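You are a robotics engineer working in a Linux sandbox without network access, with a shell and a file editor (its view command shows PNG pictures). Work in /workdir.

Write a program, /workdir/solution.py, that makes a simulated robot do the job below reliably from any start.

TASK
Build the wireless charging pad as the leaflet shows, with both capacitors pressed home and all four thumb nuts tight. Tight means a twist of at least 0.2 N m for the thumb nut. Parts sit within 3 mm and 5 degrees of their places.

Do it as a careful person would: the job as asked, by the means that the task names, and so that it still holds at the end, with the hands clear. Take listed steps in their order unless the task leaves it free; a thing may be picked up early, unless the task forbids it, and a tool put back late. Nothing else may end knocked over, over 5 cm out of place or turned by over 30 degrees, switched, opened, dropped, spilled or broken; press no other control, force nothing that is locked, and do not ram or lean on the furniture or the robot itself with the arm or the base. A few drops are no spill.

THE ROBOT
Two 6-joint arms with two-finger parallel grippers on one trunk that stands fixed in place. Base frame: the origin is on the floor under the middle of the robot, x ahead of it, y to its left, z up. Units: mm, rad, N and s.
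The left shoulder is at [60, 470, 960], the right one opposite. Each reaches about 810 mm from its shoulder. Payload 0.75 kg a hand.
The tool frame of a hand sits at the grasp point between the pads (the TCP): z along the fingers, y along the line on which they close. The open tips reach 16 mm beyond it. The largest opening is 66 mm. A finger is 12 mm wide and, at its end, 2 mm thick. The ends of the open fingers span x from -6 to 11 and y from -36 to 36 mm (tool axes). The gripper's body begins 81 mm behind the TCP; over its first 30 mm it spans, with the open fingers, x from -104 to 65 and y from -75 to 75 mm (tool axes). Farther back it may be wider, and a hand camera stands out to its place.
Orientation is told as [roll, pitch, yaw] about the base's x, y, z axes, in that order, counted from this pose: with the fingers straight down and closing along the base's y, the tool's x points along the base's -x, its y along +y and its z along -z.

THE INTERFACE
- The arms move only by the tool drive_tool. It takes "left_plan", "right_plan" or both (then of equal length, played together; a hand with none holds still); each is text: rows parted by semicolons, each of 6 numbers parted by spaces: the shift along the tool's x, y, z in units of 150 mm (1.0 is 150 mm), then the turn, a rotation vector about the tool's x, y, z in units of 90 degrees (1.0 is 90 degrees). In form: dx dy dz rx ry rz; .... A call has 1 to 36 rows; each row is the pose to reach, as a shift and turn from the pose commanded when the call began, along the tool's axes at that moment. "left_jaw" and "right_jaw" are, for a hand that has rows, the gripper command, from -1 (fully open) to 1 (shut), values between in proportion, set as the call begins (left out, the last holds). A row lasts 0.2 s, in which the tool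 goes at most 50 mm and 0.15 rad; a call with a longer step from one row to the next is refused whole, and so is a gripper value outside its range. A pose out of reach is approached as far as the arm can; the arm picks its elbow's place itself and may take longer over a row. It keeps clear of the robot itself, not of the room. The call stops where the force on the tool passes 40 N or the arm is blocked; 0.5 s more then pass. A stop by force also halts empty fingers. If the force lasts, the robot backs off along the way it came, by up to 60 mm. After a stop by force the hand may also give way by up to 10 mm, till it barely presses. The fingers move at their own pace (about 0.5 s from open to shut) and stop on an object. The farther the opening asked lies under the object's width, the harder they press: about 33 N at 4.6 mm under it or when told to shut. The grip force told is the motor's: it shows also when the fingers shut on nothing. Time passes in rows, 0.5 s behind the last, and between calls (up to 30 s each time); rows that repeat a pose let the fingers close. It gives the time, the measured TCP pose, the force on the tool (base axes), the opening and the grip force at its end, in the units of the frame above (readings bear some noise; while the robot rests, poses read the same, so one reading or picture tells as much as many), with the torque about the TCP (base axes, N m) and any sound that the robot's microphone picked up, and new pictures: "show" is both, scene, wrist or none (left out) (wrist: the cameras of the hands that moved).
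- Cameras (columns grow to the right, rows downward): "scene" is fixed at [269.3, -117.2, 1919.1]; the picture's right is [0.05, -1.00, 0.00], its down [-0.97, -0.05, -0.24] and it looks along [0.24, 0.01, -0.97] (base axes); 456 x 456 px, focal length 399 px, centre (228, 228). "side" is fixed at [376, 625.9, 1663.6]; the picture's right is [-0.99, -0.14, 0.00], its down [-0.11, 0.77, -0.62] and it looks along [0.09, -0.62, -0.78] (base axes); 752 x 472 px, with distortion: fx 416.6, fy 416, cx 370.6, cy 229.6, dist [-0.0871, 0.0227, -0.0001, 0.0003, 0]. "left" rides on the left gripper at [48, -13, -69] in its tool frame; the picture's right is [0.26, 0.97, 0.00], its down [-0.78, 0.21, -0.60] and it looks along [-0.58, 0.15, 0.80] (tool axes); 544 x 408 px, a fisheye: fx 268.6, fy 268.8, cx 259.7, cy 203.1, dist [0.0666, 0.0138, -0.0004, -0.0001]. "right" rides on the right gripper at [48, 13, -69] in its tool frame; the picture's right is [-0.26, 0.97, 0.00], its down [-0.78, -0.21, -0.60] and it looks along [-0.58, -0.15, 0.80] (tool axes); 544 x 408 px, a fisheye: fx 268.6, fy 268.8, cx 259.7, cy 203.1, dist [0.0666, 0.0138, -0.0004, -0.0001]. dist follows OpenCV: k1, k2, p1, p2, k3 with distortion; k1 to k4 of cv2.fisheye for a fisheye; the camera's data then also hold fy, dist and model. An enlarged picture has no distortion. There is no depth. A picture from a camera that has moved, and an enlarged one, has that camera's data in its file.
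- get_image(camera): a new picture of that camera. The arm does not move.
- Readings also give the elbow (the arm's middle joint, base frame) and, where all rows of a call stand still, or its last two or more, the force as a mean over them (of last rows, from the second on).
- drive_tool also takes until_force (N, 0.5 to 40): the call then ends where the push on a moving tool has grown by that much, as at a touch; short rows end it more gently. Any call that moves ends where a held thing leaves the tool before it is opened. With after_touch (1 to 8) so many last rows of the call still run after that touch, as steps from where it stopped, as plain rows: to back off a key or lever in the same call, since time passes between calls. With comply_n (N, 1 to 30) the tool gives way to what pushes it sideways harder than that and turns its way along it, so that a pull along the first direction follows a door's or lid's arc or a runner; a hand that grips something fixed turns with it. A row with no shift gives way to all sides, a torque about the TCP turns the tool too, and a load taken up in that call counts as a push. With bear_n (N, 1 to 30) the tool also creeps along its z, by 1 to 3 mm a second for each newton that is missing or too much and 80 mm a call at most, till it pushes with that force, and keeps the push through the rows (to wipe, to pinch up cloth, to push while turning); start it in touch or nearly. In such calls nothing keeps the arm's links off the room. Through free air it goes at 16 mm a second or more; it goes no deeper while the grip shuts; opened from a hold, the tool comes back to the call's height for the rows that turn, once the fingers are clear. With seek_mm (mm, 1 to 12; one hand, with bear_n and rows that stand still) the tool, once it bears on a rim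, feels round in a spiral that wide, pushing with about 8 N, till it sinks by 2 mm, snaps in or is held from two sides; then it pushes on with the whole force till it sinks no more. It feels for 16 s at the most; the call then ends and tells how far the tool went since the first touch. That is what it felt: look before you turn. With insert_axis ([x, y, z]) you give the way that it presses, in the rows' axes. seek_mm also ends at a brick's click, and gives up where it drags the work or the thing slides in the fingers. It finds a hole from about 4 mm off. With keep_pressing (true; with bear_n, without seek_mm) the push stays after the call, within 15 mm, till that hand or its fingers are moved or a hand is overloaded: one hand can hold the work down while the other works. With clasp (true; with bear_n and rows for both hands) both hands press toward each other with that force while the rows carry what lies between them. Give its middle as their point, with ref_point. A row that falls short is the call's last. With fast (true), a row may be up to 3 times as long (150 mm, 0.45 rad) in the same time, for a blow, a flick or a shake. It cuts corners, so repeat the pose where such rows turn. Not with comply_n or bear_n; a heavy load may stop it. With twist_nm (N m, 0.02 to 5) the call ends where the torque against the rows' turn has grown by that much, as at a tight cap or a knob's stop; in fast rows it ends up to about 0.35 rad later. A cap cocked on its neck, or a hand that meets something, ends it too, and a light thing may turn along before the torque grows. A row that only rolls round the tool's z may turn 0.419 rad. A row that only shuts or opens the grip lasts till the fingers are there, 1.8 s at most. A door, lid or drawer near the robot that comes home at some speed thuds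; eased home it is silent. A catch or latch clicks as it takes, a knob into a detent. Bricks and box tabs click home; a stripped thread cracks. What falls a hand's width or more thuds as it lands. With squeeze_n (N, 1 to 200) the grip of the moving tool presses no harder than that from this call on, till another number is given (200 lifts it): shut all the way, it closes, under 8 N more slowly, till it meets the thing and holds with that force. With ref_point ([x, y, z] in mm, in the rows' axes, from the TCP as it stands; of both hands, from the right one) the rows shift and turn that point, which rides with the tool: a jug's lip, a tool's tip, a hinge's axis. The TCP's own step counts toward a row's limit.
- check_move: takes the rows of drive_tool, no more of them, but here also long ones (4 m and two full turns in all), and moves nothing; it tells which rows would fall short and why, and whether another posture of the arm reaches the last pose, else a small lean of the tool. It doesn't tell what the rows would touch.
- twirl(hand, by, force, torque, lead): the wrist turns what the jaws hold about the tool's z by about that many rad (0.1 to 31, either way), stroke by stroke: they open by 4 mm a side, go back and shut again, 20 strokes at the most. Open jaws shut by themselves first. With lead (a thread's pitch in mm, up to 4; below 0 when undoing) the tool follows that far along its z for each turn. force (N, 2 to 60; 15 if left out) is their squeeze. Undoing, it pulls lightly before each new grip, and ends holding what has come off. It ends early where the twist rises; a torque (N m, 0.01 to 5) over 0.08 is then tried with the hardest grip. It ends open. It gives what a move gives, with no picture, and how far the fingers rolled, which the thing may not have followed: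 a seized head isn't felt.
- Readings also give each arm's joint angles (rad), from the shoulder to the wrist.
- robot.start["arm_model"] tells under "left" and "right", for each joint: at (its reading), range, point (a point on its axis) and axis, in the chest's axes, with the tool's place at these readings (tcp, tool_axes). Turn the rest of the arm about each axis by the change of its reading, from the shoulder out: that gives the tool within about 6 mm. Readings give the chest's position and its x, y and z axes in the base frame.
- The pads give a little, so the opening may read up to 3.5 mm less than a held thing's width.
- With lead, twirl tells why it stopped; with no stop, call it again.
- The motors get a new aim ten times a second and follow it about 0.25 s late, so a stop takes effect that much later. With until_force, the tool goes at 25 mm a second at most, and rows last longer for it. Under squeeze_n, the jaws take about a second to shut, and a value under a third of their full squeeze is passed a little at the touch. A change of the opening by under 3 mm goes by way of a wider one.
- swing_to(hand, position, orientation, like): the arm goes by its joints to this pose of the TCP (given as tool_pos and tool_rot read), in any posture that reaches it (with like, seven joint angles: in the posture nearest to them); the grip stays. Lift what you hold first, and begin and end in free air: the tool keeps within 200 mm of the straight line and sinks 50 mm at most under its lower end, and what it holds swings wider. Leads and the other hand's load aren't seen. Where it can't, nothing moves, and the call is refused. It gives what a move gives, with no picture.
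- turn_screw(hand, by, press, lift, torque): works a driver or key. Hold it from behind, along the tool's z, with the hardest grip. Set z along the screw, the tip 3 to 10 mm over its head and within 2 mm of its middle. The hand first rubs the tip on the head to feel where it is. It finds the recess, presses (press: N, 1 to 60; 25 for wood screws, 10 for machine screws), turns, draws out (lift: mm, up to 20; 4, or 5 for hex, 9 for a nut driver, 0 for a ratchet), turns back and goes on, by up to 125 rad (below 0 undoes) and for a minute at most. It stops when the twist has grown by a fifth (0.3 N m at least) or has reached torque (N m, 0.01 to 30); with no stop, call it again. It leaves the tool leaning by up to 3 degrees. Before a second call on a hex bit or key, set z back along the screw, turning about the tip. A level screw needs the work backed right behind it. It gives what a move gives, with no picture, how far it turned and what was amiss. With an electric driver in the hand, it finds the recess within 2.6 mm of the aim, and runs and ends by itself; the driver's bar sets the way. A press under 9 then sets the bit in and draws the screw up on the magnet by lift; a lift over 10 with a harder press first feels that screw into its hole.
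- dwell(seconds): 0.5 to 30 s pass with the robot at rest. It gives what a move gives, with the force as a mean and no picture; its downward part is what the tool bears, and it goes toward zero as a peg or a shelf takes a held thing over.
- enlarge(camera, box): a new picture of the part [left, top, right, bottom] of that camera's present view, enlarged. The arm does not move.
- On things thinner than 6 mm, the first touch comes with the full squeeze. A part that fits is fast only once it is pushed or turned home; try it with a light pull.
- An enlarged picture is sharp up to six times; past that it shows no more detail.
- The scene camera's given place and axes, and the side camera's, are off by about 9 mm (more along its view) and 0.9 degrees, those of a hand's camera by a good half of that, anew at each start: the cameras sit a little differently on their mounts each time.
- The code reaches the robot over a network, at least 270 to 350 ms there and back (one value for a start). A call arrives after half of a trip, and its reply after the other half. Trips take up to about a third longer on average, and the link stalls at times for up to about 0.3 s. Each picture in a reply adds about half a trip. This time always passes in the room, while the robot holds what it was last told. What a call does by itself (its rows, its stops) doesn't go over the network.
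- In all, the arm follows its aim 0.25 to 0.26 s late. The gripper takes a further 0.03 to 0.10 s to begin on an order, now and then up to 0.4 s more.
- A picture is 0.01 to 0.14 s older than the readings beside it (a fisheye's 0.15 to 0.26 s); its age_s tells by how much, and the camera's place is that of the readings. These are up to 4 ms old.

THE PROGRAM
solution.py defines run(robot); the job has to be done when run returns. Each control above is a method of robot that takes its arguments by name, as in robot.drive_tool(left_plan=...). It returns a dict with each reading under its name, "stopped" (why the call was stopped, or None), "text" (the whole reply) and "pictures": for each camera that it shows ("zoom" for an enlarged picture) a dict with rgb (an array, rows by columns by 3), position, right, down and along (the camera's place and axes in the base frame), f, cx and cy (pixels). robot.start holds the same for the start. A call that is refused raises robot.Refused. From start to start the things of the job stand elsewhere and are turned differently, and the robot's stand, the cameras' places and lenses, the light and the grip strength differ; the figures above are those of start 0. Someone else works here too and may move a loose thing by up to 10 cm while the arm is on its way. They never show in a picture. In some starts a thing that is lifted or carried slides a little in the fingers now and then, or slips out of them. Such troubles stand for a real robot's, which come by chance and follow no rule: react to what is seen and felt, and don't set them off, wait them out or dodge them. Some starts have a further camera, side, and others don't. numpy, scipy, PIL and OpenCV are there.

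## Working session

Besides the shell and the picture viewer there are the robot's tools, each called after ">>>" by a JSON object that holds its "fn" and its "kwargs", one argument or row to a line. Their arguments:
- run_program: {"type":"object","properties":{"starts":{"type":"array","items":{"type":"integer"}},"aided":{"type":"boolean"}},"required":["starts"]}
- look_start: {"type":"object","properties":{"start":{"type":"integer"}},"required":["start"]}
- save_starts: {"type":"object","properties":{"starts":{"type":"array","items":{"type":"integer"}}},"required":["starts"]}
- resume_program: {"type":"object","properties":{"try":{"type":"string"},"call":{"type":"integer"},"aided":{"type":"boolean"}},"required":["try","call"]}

Start 0 reads:
time: 0.0
left_tool_pos: [349.3, 43.3, 953.0]
left_tool_rot: [0.021, 0.014, -0.007]
left_wrist_force: [0.2, 0.1, 0.7]
left_moment: [-0.02, 0.02, -0.01]
left_gripper_width: 66.0
left_grip_force: 0.1
left_joint angles: [0.976, 0.613, 0.0, 1.019, 0.0, 1.536, 0.967]
left_elbow: [183.9, 287.1, 1171.1]
right_tool_pos: [342.5, -316.4, 1057.0]
right_tool_rot: [-0.01, 0.018, 0.001]
right_wrist_force: [0.0, -0.3, -1.2]
right_moment: [0.0, 0.0, 0.03]
right_gripper_width: 66.0
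right_grip_force: 0.0
right_joint angles: [0.499, -0.112, 0.0, 1.709, 0.0, 1.566, 0.496]
right_elbow: [83.0, -458.0, 1265.1]
chest position: [0.1, 0.0, 960.1]
chest axes: [[1.0, 0.0, 0.0], [0.0, 1.0, 0.0], [0.0, 0.0, 1.0]]
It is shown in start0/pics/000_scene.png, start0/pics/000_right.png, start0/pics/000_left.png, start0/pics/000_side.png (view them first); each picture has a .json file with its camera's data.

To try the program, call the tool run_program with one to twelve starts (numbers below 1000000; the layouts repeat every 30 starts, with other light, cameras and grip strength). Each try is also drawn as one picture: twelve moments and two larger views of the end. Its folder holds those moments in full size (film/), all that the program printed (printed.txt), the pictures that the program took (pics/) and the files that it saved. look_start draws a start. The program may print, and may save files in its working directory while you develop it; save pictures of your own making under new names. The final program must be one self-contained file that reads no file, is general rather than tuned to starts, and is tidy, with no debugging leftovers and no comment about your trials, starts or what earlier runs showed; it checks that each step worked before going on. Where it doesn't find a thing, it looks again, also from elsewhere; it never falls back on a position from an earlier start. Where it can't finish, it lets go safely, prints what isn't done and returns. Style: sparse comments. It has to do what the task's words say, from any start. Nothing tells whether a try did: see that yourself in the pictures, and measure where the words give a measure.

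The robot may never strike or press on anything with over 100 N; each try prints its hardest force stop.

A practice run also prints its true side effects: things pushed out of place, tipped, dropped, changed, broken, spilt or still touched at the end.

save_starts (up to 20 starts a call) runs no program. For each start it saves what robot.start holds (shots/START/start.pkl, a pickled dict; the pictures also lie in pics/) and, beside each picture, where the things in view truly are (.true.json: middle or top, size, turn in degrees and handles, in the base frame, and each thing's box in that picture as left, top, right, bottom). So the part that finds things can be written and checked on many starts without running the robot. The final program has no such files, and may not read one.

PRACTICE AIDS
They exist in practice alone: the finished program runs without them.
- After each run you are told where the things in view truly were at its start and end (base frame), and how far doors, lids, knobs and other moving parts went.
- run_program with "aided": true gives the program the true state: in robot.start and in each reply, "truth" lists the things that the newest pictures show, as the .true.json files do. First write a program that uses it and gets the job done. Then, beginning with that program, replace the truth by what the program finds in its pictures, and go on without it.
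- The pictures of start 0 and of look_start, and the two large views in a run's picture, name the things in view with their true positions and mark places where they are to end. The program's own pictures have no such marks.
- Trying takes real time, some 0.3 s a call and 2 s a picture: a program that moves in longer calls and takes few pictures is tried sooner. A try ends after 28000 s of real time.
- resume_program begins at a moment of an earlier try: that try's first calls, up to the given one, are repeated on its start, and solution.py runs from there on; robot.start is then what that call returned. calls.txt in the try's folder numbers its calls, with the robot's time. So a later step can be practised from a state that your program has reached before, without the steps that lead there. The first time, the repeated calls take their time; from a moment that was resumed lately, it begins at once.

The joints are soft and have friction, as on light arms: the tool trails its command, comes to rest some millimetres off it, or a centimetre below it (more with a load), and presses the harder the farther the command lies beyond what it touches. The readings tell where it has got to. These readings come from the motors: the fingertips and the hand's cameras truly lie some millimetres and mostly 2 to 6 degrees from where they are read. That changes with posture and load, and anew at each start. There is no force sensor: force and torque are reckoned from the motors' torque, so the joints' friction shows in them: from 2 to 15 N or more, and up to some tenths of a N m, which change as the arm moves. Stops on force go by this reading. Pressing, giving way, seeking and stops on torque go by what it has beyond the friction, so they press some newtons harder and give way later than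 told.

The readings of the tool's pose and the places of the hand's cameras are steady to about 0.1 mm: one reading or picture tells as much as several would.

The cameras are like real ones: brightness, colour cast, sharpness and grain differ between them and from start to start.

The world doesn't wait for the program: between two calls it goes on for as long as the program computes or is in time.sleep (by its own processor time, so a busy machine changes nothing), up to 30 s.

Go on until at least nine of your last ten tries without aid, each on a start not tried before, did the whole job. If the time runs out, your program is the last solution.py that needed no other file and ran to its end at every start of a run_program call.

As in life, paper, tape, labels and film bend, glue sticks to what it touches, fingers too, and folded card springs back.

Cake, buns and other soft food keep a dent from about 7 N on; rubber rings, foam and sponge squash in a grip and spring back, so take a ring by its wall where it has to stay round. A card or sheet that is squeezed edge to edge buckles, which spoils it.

```bash
cd /workdir; ls -laR . | head -50; for f in start0/pics/*.json; do echo $f; cat $f; echo; done; nproc; free -g; python3 -c "import cv2, numpy, scipy; print(cv2.__version__, numpy.__version__, scipy.__version__)"; pip list 2>/dev/null
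```

```text
.:
total 16
drwxr-xr-x  4 agent agent 4096 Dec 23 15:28 .
drwxr-xr-x 22 root  root  4096 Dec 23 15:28 ..
drwxr-xr-x  2 agent agent 4096 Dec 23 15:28 pics
drwxr-xr-x  3 agent agent 4096 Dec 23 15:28 start0

./pics:
total 8
drwxr-xr-x 2 agent agent 4096 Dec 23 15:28 .
drwxr-xr-x 4 agent agent 4096 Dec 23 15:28 ..

./start0:
total 12
drwxr-xr-x 3 agent agent 4096 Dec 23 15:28 .
drwxr-xr-x 4 agent agent 4096 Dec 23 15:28 ..
drwxr-xr-x 2 agent agent 4096 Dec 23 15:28 pics

./start0/pics:
total 1384
drwxr-xr-x 2 agent agent   4096 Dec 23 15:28 .
drwxr-xr-x 3 agent agent   4096 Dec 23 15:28 ..
-rw-r--r-- 1 agent agent    272 Jan  1  1970 000_left.json
-rw-r--r-- 1 agent agent 285107 Jan  1  1970 000_left.png
-rw-r--r-- 1 agent agent    276 Jan  1  1970 000_right.json
-rw-r--r-- 1 agent agent 269261 Jan  1  1970 000_right.png
-rw-r--r-- 1 agent agent    195 Jan  1  1970 000_scene.json
-rw-r--r-- 1 agent agent 362025 Jan  1  1970 000_scene.png
-rw-r--r-- 1 agent agent    273 Jan  1  1970 000_side.json
-rw-r--r-- 1 agent agent 468726 Jan  1  1970 000_side.png
start0/pics/000_left.json
{"position": [302.4, 29.8, 1024.3], "right": [-0.2484, 0.9683, 0.0239], "down": [0.7852, 0.1869, 0.5903], "along": [0.5672, 0.1654, -0.8068], "f": 268.6, "cx": 259.7, "cy": 203.1, "fy": 268.8, "dist": [0.0666, 0.0138, -0.0004, -0.0001], "model": "fisheye", "age_s": 0.221}
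start0/pics/000_right.json
{"position": [296.6, -303.3, 1126.6], "right": [0.2555, 0.9667, -0.0144], "down": [0.7854, -0.1988, 0.5862], "along": [0.5638, -0.1612, -0.8101], "f": 268.6, "cx": 259.7, "cy": 203.1, "fy": 268.8, "dist": [0.0666, 0.0138, -0.0004, -0.0001], "model": "fisheye", "age_s": 0.236}
start0/pics/000_scene.json
{"position": [269.3, -117.2, 1919.1], "right": [0.0482, -0.9988, 0.0], "down": [-0.9698, -0.0468, -0.2392], "along": [0.239, 0.0115, -0.971], "f": 398.7, "cx": 228.0, "cy": 228.0, "age_s": 0.079}
start0/pics/000_side.json
{"position": [376.0, 625.9, 1663.6], "right": [-0.9903, -0.1386, 0.0], "down": [-0.1083, 0.7739, -0.624], "along": [0.0865, -0.618, -0.7814], "f": 416.6, "cx": 370.6, "cy": 229.6, "fy": 416.0, "dist": [-0.0871, 0.0227, -0.0001, 0.0003, 0], "model": "radial", "age_s": 0.08}
2
               total        used        free      shared  buff/cache   available
Mem:               3           0           3           0           0           3
Swap:              0           0           0
4.12.0 2.3.5 1.16.1
```

View /workdir/start0/pics/000_scene.png

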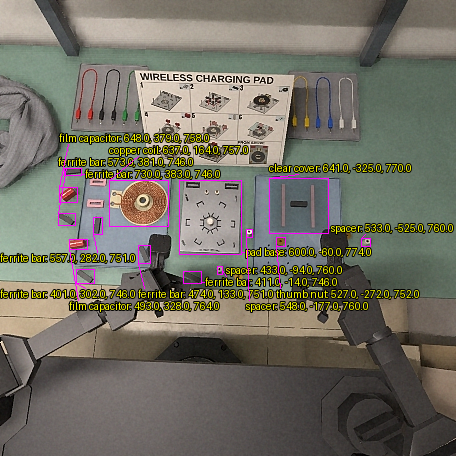

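View /workdir/start0/pics/000_right.png

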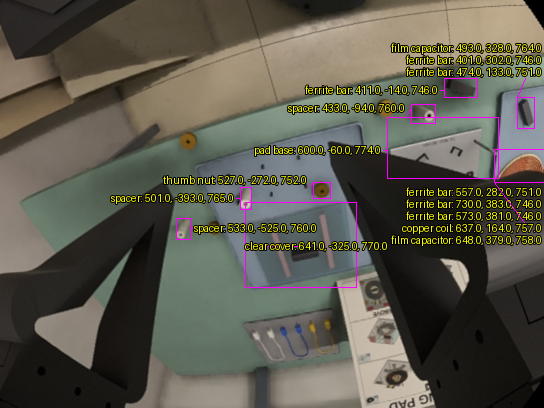

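View /workdir/start0/pics/000_left.png

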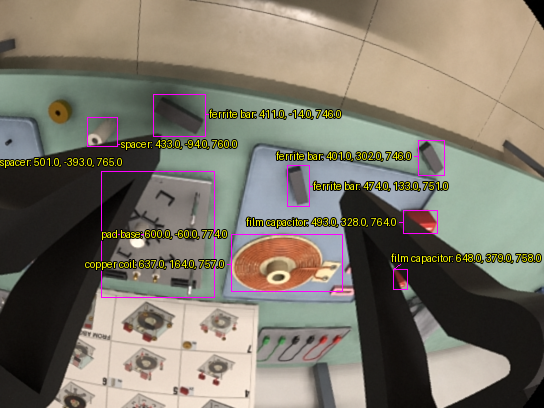

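View /workdir/start0/pics/000_side.png

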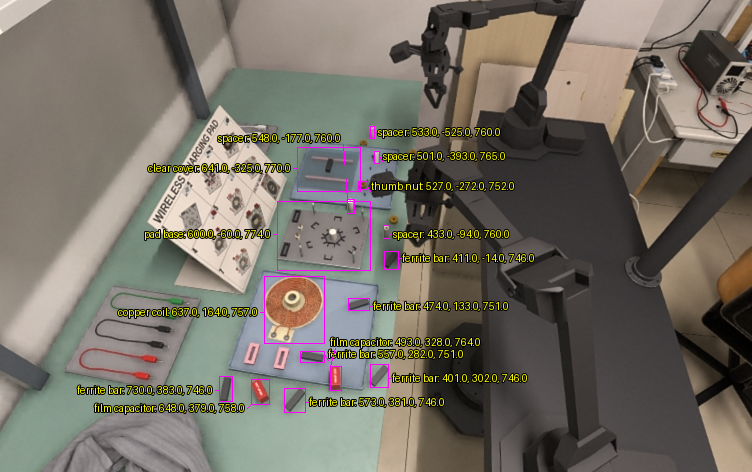

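```bash
cd /workdir; cat > solution.py <<'E'
import numpy as np, pickle
from PIL import Image
def run(robot):
    s=robot.start
    print({k:v for k,v in s.items() if k not in('pictures',)})
    def z(cam,box,name):
        r=robot.enlarge(camera=cam,box=box)
        p=r['pictures']['zoom']
        print(name,p['rgb'].shape,{k:v for k,v in p.items() if k!='rgb'}, r['text'], r.get('time'))
        Image.fromarray(p['rgb']).save(name+'.png')
    z('scene',[130,65,300,175],'leaf')
    z('scene',[135,80,215,130],'leaf1')
    z('scene',[185,80,265,130],'leaf2')
    z('scene',[215,80,295,130],'leaf3')
    z('scene',[135,110,215,170],'leaf4')
    z('scene',[185,110,265,170],'leaf5')
    z('scene',[215,110,295,170],'leaf6')
    z('scene',[170,175,250,255],'base')
    z('scene',[100,170,180,250],'coil')
    z('scene',[260,170,340,250],'cover')
    z('scene',[50,160,130,240],'caps')
    z('side',[270,190,380,280],'sbase')
    z('side',[230,270,340,380],'scoil')
    z('side',[290,130,400,210],'scover')
E
```

```text
(no output)
```

>>> {"fn": "run_program", "kwargs": {
  "starts": [0],
  "aided": true
}}

```text
start 0: the program ran to its end; ended at 9 s after 14 calls; force stops 0; side effects: none; picture: runs/001_start0/film.png
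truly, at the start (base frame, mm): pad base middle [600.0, -60.0, 774.0], turned -90.0 degrees; ferrite bar middle [557.0, 282.0, 751.0], turned 179.0 degrees; ferrite bar middle [474.0, 133.0, 751.0], turned 28.0 degrees; ferrite bar middle [730.0, 383.0, 746.0], turned -82.0 degrees; ferrite bar middle [401.0, 302.0, 746.0], turned -122.0 degrees; ferrite bar middle [573.0, 381.0, 746.0], turned 62.0 degrees; ferrite bar middle [411.0, -14.0, 746.0], turned 66.0 degrees; copper coil middle [637.0, 164.0, 757.0], turned -4.0 degrees; clear cover middle [641.0, -325.0, 770.0], turned -90.0 degrees; spacer middle [433.0, -94.0, 760.0], turned 159.0 degrees; spacer middle [501.0, -393.0, 765.0], turned -157.0 degrees; spacer middle [548.0, -177.0, 760.0], turned 69.0 degrees; spacer middle [533.0, -525.0, 760.0], turned -164.0 degrees; film capacitor middle [493.0, 328.0, 764.0], turned -77.0 degrees; film capacitor middle [648.0, 379.0, 758.0], turned -49.0 degrees; thumb nut middle [527.0, -272.0, 752.0], turned 39.0 degrees
truly, at the end (base frame, mm): pad base middle [600.0, -60.0, 774.0], turned -90.0 degrees; ferrite bar middle [557.0, 282.0, 751.0], turned 179.0 degrees; ferrite bar middle [474.0, 133.0, 751.0], turned 28.0 degrees; ferrite bar middle [730.0, 383.0, 746.0], turned -82.0 degrees; ferrite bar middle [401.0, 302.0, 746.0], turned -122.0 degrees; ferrite bar middle [573.0, 381.0, 746.0], turned 62.0 degrees; ferrite bar middle [411.0, -14.0, 746.0], turned 66.0 degrees; copper coil middle [637.0, 164.0, 757.0], turned -4.0 degrees; clear cover middle [641.0, -325.0, 770.0], turned -90.0 degrees; spacer middle [433.0, -94.0, 760.0], turned 159.0 degrees; spacer middle [501.0, -393.0, 765.0], turned -157.0 degrees; spacer middle [548.0, -177.0,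 760.0], turned 69.0 degrees; spacer middle [533.0, -525.0, 760.0], turned -164.0 degrees; film capacitor middle [493.0, 328.0, 764.0], turned -77.0 degrees; film capacitor middle [648.0, 379.0, 758.0], turned -49.0 degrees; thumb nut middle [527.0, -272.0, 752.0], turned 39.0 degrees
78} 5.70 times; it has an f, cx and cy of its own None
leaf6 (456, 456, 3) {'position': array([ 269.3, -117.2, 1919.1]), 'right': array([ 0.0482, -0.9988,  0.    ]), 'down': array([-0.9698, -0.0468, -0.2392]), 'along': array([ 0.239 ,  0.0115, -0.971 ]), 'f': 2272.4, 'cx': 74.1, 'cy': 729.6, 'age_s': 0.091} 5.70 times; it has an f, cx and cy of its own None
base (456, 456, 3) {'position': array([ 269.3, -117.2, 1919.1]), 'right': array([ 0.0482, -0.9988,  0.    ]), 'down': array([-0.9698, -0.0468, -0.2392]), 'along': array([ 0.239 ,  0.0115, -0.971 ]), 'f': 2272.4, 'cx': 330.6, 'cy': 302.1, 'age_s': 0.08} 5.70 times; it has an f, cx and cy of its own None
coil (456, 456, 3) {'position': array([ 269.3, -117.2, 1919.1]), 'right': array([ 0.0482, -0.9988,  0.    ]), 'down': array([-0.9698, -0.0468, -0.2392]), 'along': array([ 0.239 ,  0.0115, -0.971 ]), 'f': 2272.4, 'cx': 729.6, 'cy': 330.6, 'age_s': 0.063} 5.70 times; it has an f, cx and cy of its own None
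cover (456, 456, 3) {'position': array([ 269.3, -117.2, 1919.1]), 'right': array([ 0.0482, -0.9988,  0.    ]), 'down': array([-0.9698, -0.0468, -0.2392]), 'along': array([ 0.239 ,  0.0115, -0.971 ]), 'f': 2272.4, 'cx': -182.4, 'cy': 330.6, 'age_s': 0.073} 5.70 times; it has an f, cx and cy of its own None
caps (456, 456, 3) {'position': array([ 269.3, -117.2, 1919.1]), 'right': array([ 0.0482, -0.9988,  0.    ]), 'down': array([-0.9698, -0.0468, -0.2392]), 'along': array([ 0.239 ,  0.0115, -0.971 ]), 'f': 2272.4, 'cx': 1014.6, 'cy': 387.6, 'age_s': 0.07} 5.70 times; it has an f, cx and cy of its own None
sbase (472, 752, 3) {'position': array([ 376. ,  625.9, 1663.6]), 'right': array([-0.9903, -0.1386,  0.    ]), 'down': array([-0.1083,  0.7739, -0.624 ]), 'along': array([ 0.0865, -0.618 , -0.7814]), 'f': 2165.8, 'cx': 614.7, 'cy': 207.3, 'age_s': 0.07} 5.20 times; it has an f, cx and cy of its own None
scoil (472, 752, 3) {'position': array([ 376. ,  625.9, 1663.6]), 'right': array([-0.9903, -0.1386,  0.    ]), 'down': array([-0.1083,  0.7739, -0.624 ]), 'along': array([ 0.0865, -0.618 , -0.7814]), 'f': 1733.7, 'cx': 738.6, 'cy': -168.7, 'age_s': 0.073} 4.16 times; it has an f, cx and cy of its own None
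scover (472, 752, 3) {'position': array([ 376. ,  625.9, 1663.6]), 'right': array([-0.9903, -0.1386,  0.    ]), 'down': array([-0.1083,  0.7739, -0.624 ]), 'along': array([ 0.0865, -0.618 , -0.7814]), 'f': 2427.9, 'cx': 526.6, 'cy': 586.1, 'age_s': 0.066} 5.83 times; it has an f, cx and cy of its own None
```

>>> {"fn": "save_starts", "kwargs": {
  "starts": [0,1,2,3,4,5,6,7,8,9,10,11,12,13,14,15,16,17,18,19]
}}

```text
shots/0: start.pkl, pics/000_scene.true.json, pics/000_right.true.json, pics/000_left.true.json, pics/000_side.true.json
shots/1: start.pkl, pics/000_scene.true.json, pics/000_right.true.json, pics/000_left.true.json, pics/000_side.true.json
shots/2: start.pkl, pics/000_scene.true.json, pics/000_right.true.json, pics/000_left.true.json, pics/000_side.true.json
shots/3: start.pkl, pics/000_scene.true.json, pics/000_right.true.json, pics/000_left.true.json, pics/000_side.true.json
shots/4: start.pkl, pics/000_scene.true.json, pics/000_right.true.json, pics/000_left.true.json, pics/000_side.true.json
shots/5: start.pkl, pics/000_scene.true.json, pics/000_right.true.json, pics/000_left.true.json, pics/000_side.true.json
shots/6: start.pkl, pics/000_scene.true.json, pics/000_right.true.json, pics/000_left.true.json, pics/000_side.true.json
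shots/7: start.pkl, pics/000_scene.true.json, pics/000_right.true.json, pics/000_left.true.json, pics/000_side.true.json
shots/8: start.pkl, pics/000_scene.true.json, pics/000_right.true.json, pics/000_left.true.json, pics/000_side.true.json
shots/9: start.pkl, pics/000_scene.true.json, pics/000_right.true.json, pics/000_left.true.json, pics/000_side.true.json
shots/10: start.pkl, pics/000_scene.true.json, pics/000_right.true.json, pics/000_left.true.json, pics/000_side.true.json
shots/11: start.pkl, pics/000_scene.true.json, pics/000_right.true.json, pics/000_left.true.json, pics/000_side.true.json
shots/12: start.pkl, pics/000_scene.true.json, pics/000_right.true.json, pics/000_left.true.json, pics/000_side.true.json
shots/13: start.pkl, pics/000_scene.true.json, pics/000_right.true.json, pics/000_left.true.json, pics/000_side.true.json
shots/14: start.pkl, pics/000_scene.true.json, pics/000_right.true.json, pics/000_left.true.json, pics/000_side.true.json
shots/15: start.pkl, pics/000_scene.true.json, pics/000_right.true.json, pics/000_left.true.json, pics/000_side.true.json
shots/16: start.pkl, pics/000_scene.true.json, pics/000_right.true.json, pics/000_left.true.json, pics/000_side.true.json
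shots/17: start.pkl, pics/000_scene.true.json, pics/000_right.true.json, pics/000_left.true.json, pics/000_side.true.json
shots/18: start.pkl, pics/000_scene.true.json, pics/000_right.true.json, pics/000_left.true.json, pics/000_side.true.json
shots/19: start.pkl, pics/000_scene.true.json, pics/000_right.true.json, pics/000_left.true.json, pics/000_side.true.json
```

```bash
cd /workdir; ls -R runs/001_start0 | head -70; head -c 5000 runs/001_start0/printed.txt; cat runs/001_start0/calls.txt; cat shots/0/pics/000_scene.true.json
```

```text
runs/001_start0:
base.png
calls.txt
caps.png
coil.png
cover.png
film
film.png
leaf.png
leaf1.png
leaf2.png
leaf3.png
leaf4.png
leaf5.png
leaf6.png
pics
printed.txt
sbase.png
scoil.png
scover.png
solution.py

runs/001_start0/film:
00_0s.png
01_0s.png
02_0s.png
03_5s.png
04_5s.png
05_5s.png
06_5s.png
07_5s.png
08_5s.png
09_9s.png
10_9s.png
11_9s.png

runs/001_start0/pics:
000_left.json
000_left.png
000_right.json
000_right.png
000_scene.json
000_scene.png
000_side.json
000_side.png
001_zoom.json
001_zoom.png
002_zoom.json
002_zoom.png
003_zoom.json
003_zoom.png
004_zoom.json
004_zoom.png
005_zoom.json
005_zoom.png
006_zoom.json
006_zoom.png
007_zoom.json
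007_zoom.png
008_zoom.json
008_zoom.png
009_zoom.json
009_zoom.png
011_zoom.json
011_zoom.png
012_zoom.json
012_zoom.png
013_zoom.json
013_zoom.png
014_zoom.json
{'stopped': None, 'text': 'time: 0.0\nleft_tool_pos: [349.3, 43.3, 953.0]\nleft_tool_rot: [0.021, 0.014, -0.007]\nleft_wrist_force: [0.2, 0.1, 0.7]\nleft_moment: [-0.02, 0.02, -0.01]\nleft_gripper_width: 66.0\nleft_grip_force: 0.1\nleft_joint angles: [0.976, 0.613, 0.0, 1.019, 0.0, 1.536, 0.967]\nleft_elbow: [183.9, 287.1, 1171.1]\nright_tool_pos: [342.5, -316.4, 1057.0]\nright_tool_rot: [-0.01, 0.018, 0.001]\nright_wrist_force: [0.0, -0.3, -1.2]\nright_moment: [0.0, 0.0, 0.03]\nright_gripper_width: 66.0\nright_grip_force: 0.0\nright_joint angles: [0.499, -0.112, 0.0, 1.709, 0.0, 1.566, 0.496]\nright_elbow: [83.0, -458.0, 1265.1]\nchest position: [0.1, 0.0, 960.1]\nchest axes: [[1.0, 0.0, 0.0], [0.0, 1.0, 0.0], [0.0, 0.0, 1.0]]', 'time': 0.0, 'left_tool_pos': [349.3, 43.3, 953.0], 'left_tool_rot': [0.021, 0.014, -0.007], 'left_wrist_force': [0.2, 0.1, 0.7], 'left_moment': [-0.02, 0.02, -0.01], 'left_gripper_width': 66.0, 'left_grip_force': 0.1, 'left_joint angles': [0.976, 0.613, 0.0, 1.019, 0.0, 1.536, 0.967], 'left_elbow': [183.9, 287.1, 1171.1], 'right_tool_pos': [342.5, -316.4, 1057.0], 'right_tool_rot': [-0.01, 0.018, 0.001], 'right_wrist_force': [0.0, -0.3, -1.2], 'right_moment': [0.0, 0.0, 0.03], 'right_gripper_width': 66.0, 'right_grip_force': 0.0, 'right_joint angles': [0.499, -0.112, 0.0, 1.709, 0.0, 1.566, 0.496], 'right_elbow': [83.0, -458.0, 1265.1], 'chest position': [0.1, 0.0, 960.1], 'chest axes': [[1.0, 0.0, 0.0], [0.0, 1.0, 0.0], [0.0, 0.0, 1.0]], 'truth': [{'name': 'pad base', 'centre': [600.0, -60.0, 774.0], 'size': [180.0, 228.0, 67.0], 'yaw': -90.0, 'tilt': 0, 'foot_top_z': [740.0, 807.0]},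 {'name': 'ferrite bar', 'centre': [557.0, 282.0, 751.0], 'size': [50.0, 15.0, 12.0], 'yaw': 179.0, 'tilt': 0, 'foot_top_z': [745.0, 757.0]}, {'name': 'ferrite bar', 'centre': [474.0, 133.0, 751.0], 'size': [50.0, 15.0, 12.0], 'yaw': 28.0, 'tilt': 0, 'foot_top_z': [745.0, 757.0]}, {'name': 'ferrite bar', 'centre': [730.0, 383.0, 746.0], 'size': [50.0, 15.0, 12.0], 'yaw': -82.0, 'tilt': 0, 'foot_top_z': [740.0, 752.0]}, {'name': 'ferrite bar', 'centre': [401.0, 302.0, 746.0], 'size': [50.0, 15.0, 12.0], 'yaw': -122.0, 'tilt': 0, 'foot_top_z': [740.0, 752.0]}, {'name': 'ferrite bar', 'centre': [573.0, 381.0, 746.0], 'size': [50.0, 15.0, 12.0], 'yaw': 62.0, 'tilt': 0, 'foot_top_z': [740.0, 752.0]}, {'name': 'ferrite bar', 'centre': [411.0, -14.0, 746.0], 'size': [50.0, 15.0, 12.0], 'yaw': 66.0, 'tilt': 0, 'foot_top_z': [740.0, 752.0]}, {'name': 'copper coil', 'centre': [637.0, 164.0, 757.0], 'size': [148.0, 180.0, 24.0], 'yaw': -4.0, 'tilt': 0, 'foot_top_z': [745.0, 769.0]}, {'name': 'clear cover', 'centre': [641.0, -325.0, 770.0], 'size': [176.0, 168.0, 22.0], 'yaw': -90.0, 'tilt': 0, 'foot_top_z': [759.0, 781.0]}, {'name': 'spacer', 'centre': [433.0, -94.0, 760.0], 'size': [16.0, 16.0, 40.0], 'yaw': 159.0, 'tilt': 0, 'foot_top_z': [740.0, 780.0]}, {'name': 'spacer', 'centre': [501.0, -393.0, 765.0], 'size': [16.0, 16.0, 40.0], 'yaw': -157.0, 'tilt': 0, 'foot_top_z': [745.0, 785.0]}, {'name': 'spacer', 'centre': [548.0, -177.0, 760.0], 'size': [16.0, 16.0, 40.0], 'yaw': 69.0, 'tilt': 0, 'foot_top_z': [740.0, 780.0]}, {'name': 'spacer', 'centre': [533.0, -525.0, 760.0], 'size': [16.0, 16.0, 40.0], 'yaw': -164.0, 'tilt': 0, 'foot_top_z': [740.0, 780.0]}, {'name': 'film capacitor', 'centre': [493.0, 328.0, 764.0], 'size': [42.0, 20.0, 36.0], 'yaw': -77.0, 'tilt': 2, 'foot_top_z':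 [745.0, 783.0]}, {'name': 'film capacitor', 'centre': [648.0, 379.0, 758.0], 'size': [42.0, 20.0, 36.0], 'yaw': -49.0, 'tilt': 0, 'foot_top_z': [740.0, 776.0]}, {'name': 'thumb nut', 'centre': [527.0, -272.0, 752.0], 'size': [25.0, 25.0, 14.0], 'yaw': 39.0, 'tilt': 0, 'foot_top_z': [745.0, 759.0]}], 'arm_model': {'left': {'at': [0.97477, 0.61279, 0.0, 1.01945, 0.00052, 1.53554, 0.96761], 'range': [[-3.05433, 3.05433], [-1.81514, 1.22173], [0.0, 0.0], [0.03491, 3.10669], [-3.05433, 3.05433], [-1.8326, 2.19911], [-3.05433, 3.05433]], 'point': [[60.0, 470.0, -48.1], [60.0, 470.0, 0.0], [60.0, 470.0, 0.0], [184.2, 286.9, 211.2], [296.2, 121.7, 198.9], [352.3, 39.1, 192.8], [350.7, 41.3, 88.1]], 'axis': [[0.0, 0.0, -1.0], [0.8276, 0.5613, 0.0], [0.0, 0.0, 0.0], [0.8276, 0.5613, 0.0], [-0.5603, 0.826, 0.0613], [0.8276, 0.5613, -0.0005], [0.0151, -0.0214, 0.9997]], 'slides': [False, False, False, False, False, False, False], 'tcp': [349.3, 43.3, -6.9], 'tool_axes': [[-0.9999, 0.0062, 0.0144], [0.0065, 0.9998, 0.0213], [-0.0143, 0.0214, -0.9997]]}, 'right': {'at': [0.49864, -0.111, 0.0, 1.70833, -0.00087, 1.56521, 0.49637], 'range': [[-3.05433, 3.05433], [-1.81514, 1.22173], [0.0, 0.0], [0.03491, 3.10669], [-3.05433, 3.05433], [-1.8326, 2.19911], [-3.05433, 3.05433]], 'point': [[60.0, -470.0, -48.0], [60.0, -470.0, 0.0], [60.0, -470.0, 0.0], [82.8, -457.6, 304.7], [258.4, -362.0, 299.4], [346.2, -314.2, 296.7], [344.3, -315.3, 192.0]], 'axis': [[0.0, 0.0, 1.0], [-0.4782, 0.8782, 0.0], [0.0, 0.0, 0.0], [-0.4782, 0.8782, 0.0], [0.8779, 0.41 0.2 s enlarge
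2 0.8 s enlarge
3 1.5 s enlarge
4 2.1 s enlarge
5 2.7 s enlarge
6 3.3 s enlarge
7 3.9 s enlarge
8 4.5 s enlarge
9 5.1 s enlarge
10 5.7 s enlarge
11 6.4 s enlarge
12 7.0 s enlarge
13 7.6 s enlarge
14 8.4 s enlarge
{"time_s": 0.0, "things": [{"name": "pad base", "centre": [600.0, -60.0, 774.0], "size": [180.0, 228.0, 67.0], "yaw": -90.0, "tilt": 0, "foot_top_z": [740.0, 807.0], "box": [179, 180, 241, 254]}, {"name": "ferrite bar", "centre": [557.0, 282.0, 751.0], "size": [50.0, 15.0, 12.0], "yaw": 179.0, "tilt": 0, "foot_top_z": [745.0, 757.0], "box": [93, 217, 102, 234]}, {"name": "ferrite bar", "centre": [474.0, 133.0, 751.0], "size": [50.0, 15.0, 12.0], "yaw": 28.0, "tilt": 0, "foot_top_z": [745.0, 757.0], "box": [138, 245, 150, 263]}, {"name": "ferrite bar", "centre": [730.0, 383.0, 746.0], "size": [50.0, 15.0, 12.0], "yaw": -82.0, "tilt": 0, "foot_top_z": [740.0, 752.0], "box": [64, 168, 81, 175]}, {"name": "ferrite bar", "centre": [401.0, 302.0, 746.0], "size": [50.0, 15.0, 12.0], "yaw": -122.0, "tilt": 0, "foot_top_z": [740.0, 752.0], "box": [76, 269, 94, 283]}, {"name": "ferrite bar", "centre": [573.0, 381.0, 746.0], "size": [50.0, 15.0, 12.0], "yaw": 62.0, "tilt": 0, "foot_top_z": [740.0, 752.0], "box": [58, 213, 75, 225]}, {"name": "ferrite bar", "centre": [411.0, -14.0, 746.0], "size": [50.0, 15.0, 12.0], "yaw": 66.0, "tilt": 0, "foot_top_z": [740.0, 752.0], "box": [183, 271, 201, 283]}, {"name": "copper coil", "centre": [637.0, 164.0, 757.0], "size": [148.0, 180.0, 24.0], "yaw": -4.0, "tilt": 0, "foot_top_z": [745.0, 769.0], "box": [109, 180, 168, 226]}, {"name": "clear cover", "centre": [641.0, -325.0, 770.0], "size": [176.0, 168.0, 22.0], "yaw": -90.0, "tilt": 0, "foot_top_z": [759.0, 781.0], "box": [269, 178, 328, 233]}, {"name": "spacer", "centre": [433.0,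 -94.0, 760.0], "size": [16.0, 16.0, 40.0], "yaw": 159.0, "tilt": 0, "foot_top_z": [740.0, 780.0], "box": [217, 266, 222, 274]}, {"name": "spacer", "centre": [501.0, -393.0, 765.0], "size": [16.0, 16.0, 40.0], "yaw": -157.0, "tilt": 0, "foot_top_z": [745.0, 785.0]}, {"name": "spacer", "centre": [548.0, -177.0, 760.0], "size": [16.0, 16.0, 40.0], "yaw": 69.0, "tilt": 0, "foot_top_z": [740.0, 780.0], "box": [246, 229, 252, 237]}, {"name": "spacer", "centre": [533.0, -525.0, 760.0], "size": [16.0, 16.0, 40.0], "yaw": -164.0, "tilt": 0, "foot_top_z": [740.0, 780.0], "box": [361, 238, 370, 246]}, {"name": "film capacitor", "centre": [493.0, 328.0, 764.0], "size": [42.0, 20.0, 36.0], "yaw": -77.0, "tilt": 2, "foot_top_z": [745.0, 783.0], "box": [69, 239, 87, 249]}, {"name": "film capacitor", "centre": [648.0, 379.0, 758.0], "size": [42.0, 20.0, 36.0], "yaw": -49.0, "tilt": 0, "foot_top_z": [740.0, 776.0], "box": [59, 187, 77, 202]}, {"name": "thumb nut", "centre": [527.0, -272.0, 752.0], "size": [25.0, 25.0, 14.0], "yaw": 39.0, "tilt": 0, "foot_top_z": [745.0, 759.0], "box": [276, 237, 285, 246]}]}
```

>>> {"fn": "save_starts", "kwargs": {
  "starts": [20,21,22,23,24,25,26,27,28,29]
}}

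```text
shots/20: start.pkl, pics/000_scene.true.json, pics/000_right.true.json, pics/000_left.true.json, pics/000_side.true.json
shots/21: start.pkl, pics/000_scene.true.json, pics/000_right.true.json, pics/000_left.true.json, pics/000_side.true.json
shots/22: start.pkl, pics/000_scene.true.json, pics/000_right.true.json, pics/000_left.true.json, pics/000_side.true.json
shots/23: start.pkl, pics/000_scene.true.json, pics/000_right.true.json, pics/000_left.true.json, pics/000_side.true.json
shots/24: start.pkl, pics/000_scene.true.json, pics/000_right.true.json, pics/000_left.true.json, pics/000_side.true.json
shots/25: start.pkl, pics/000_scene.true.json, pics/000_right.true.json, pics/000_left.true.json, pics/000_side.true.json
shots/26: start.pkl, pics/000_scene.true.json, pics/000_right.true.json, pics/000_left.true.json, pics/000_side.true.json
shots/27: start.pkl, pics/000_scene.true.json, pics/000_right.true.json, pics/000_left.true.json, pics/000_side.true.json
shots/28: start.pkl, pics/000_scene.true.json, pics/000_right.true.json, pics/000_left.true.json, pics/000_side.true.json
shots/29: start.pkl, pics/000_scene.true.json, pics/000_right.true.json, pics/000_left.true.json, pics/000_side.true.json
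```

```bash
cd /workdir; mkdir -p v; cat > mont.py <<'E'
import sys,cv2,numpy as np
def mont(files,out,cols=3,scale=1.0,label=True):
    ims=[cv2.imread(f) if isinstance(f,str) else f for f in files]
    ims=[cv2.resize(i,None,fx=scale,fy=scale,interpolation=cv2.INTER_CUBIC if scale>1 else cv2.INTER_AREA) if scale!=1 else i.copy() for i in ims]
    h=max(i.shape[0] for i in ims); w=max(i.shape[1] for i in ims)
    rows=(len(ims)+cols-1)//cols
    M=np.zeros((rows*h,cols*w,3),np.uint8)
    for k,i in enumerate(ims):
        if label and isinstance(files[k],str): cv2.putText(i,files[k].split('/')[-1][:-4],(3,12),0,0.45,(0,255,255),1)
        M[k//cols*h:k//cols*h+i.shape[0],k%cols*w:k%cols*w+i.shape[1]]=i
    cv2.imwrite(out,M)
if __name__=='__main__':
    mont(sys.argv[4:],sys.argv[1],int(sys.argv[2]),float(sys.argv[3]))
E
R=runs/001_start0; python3 mont.py v/a.png 3 1.3 $R/leaf[1-6].png; python3 mont.py v/b.png 2 1.6 $R/{base,coil,cover,caps}.png;  python3 mont.py v/c.png 2 1 $R/{sbase,scoil,scover,leaf}.png
```

```text
(no output)
```

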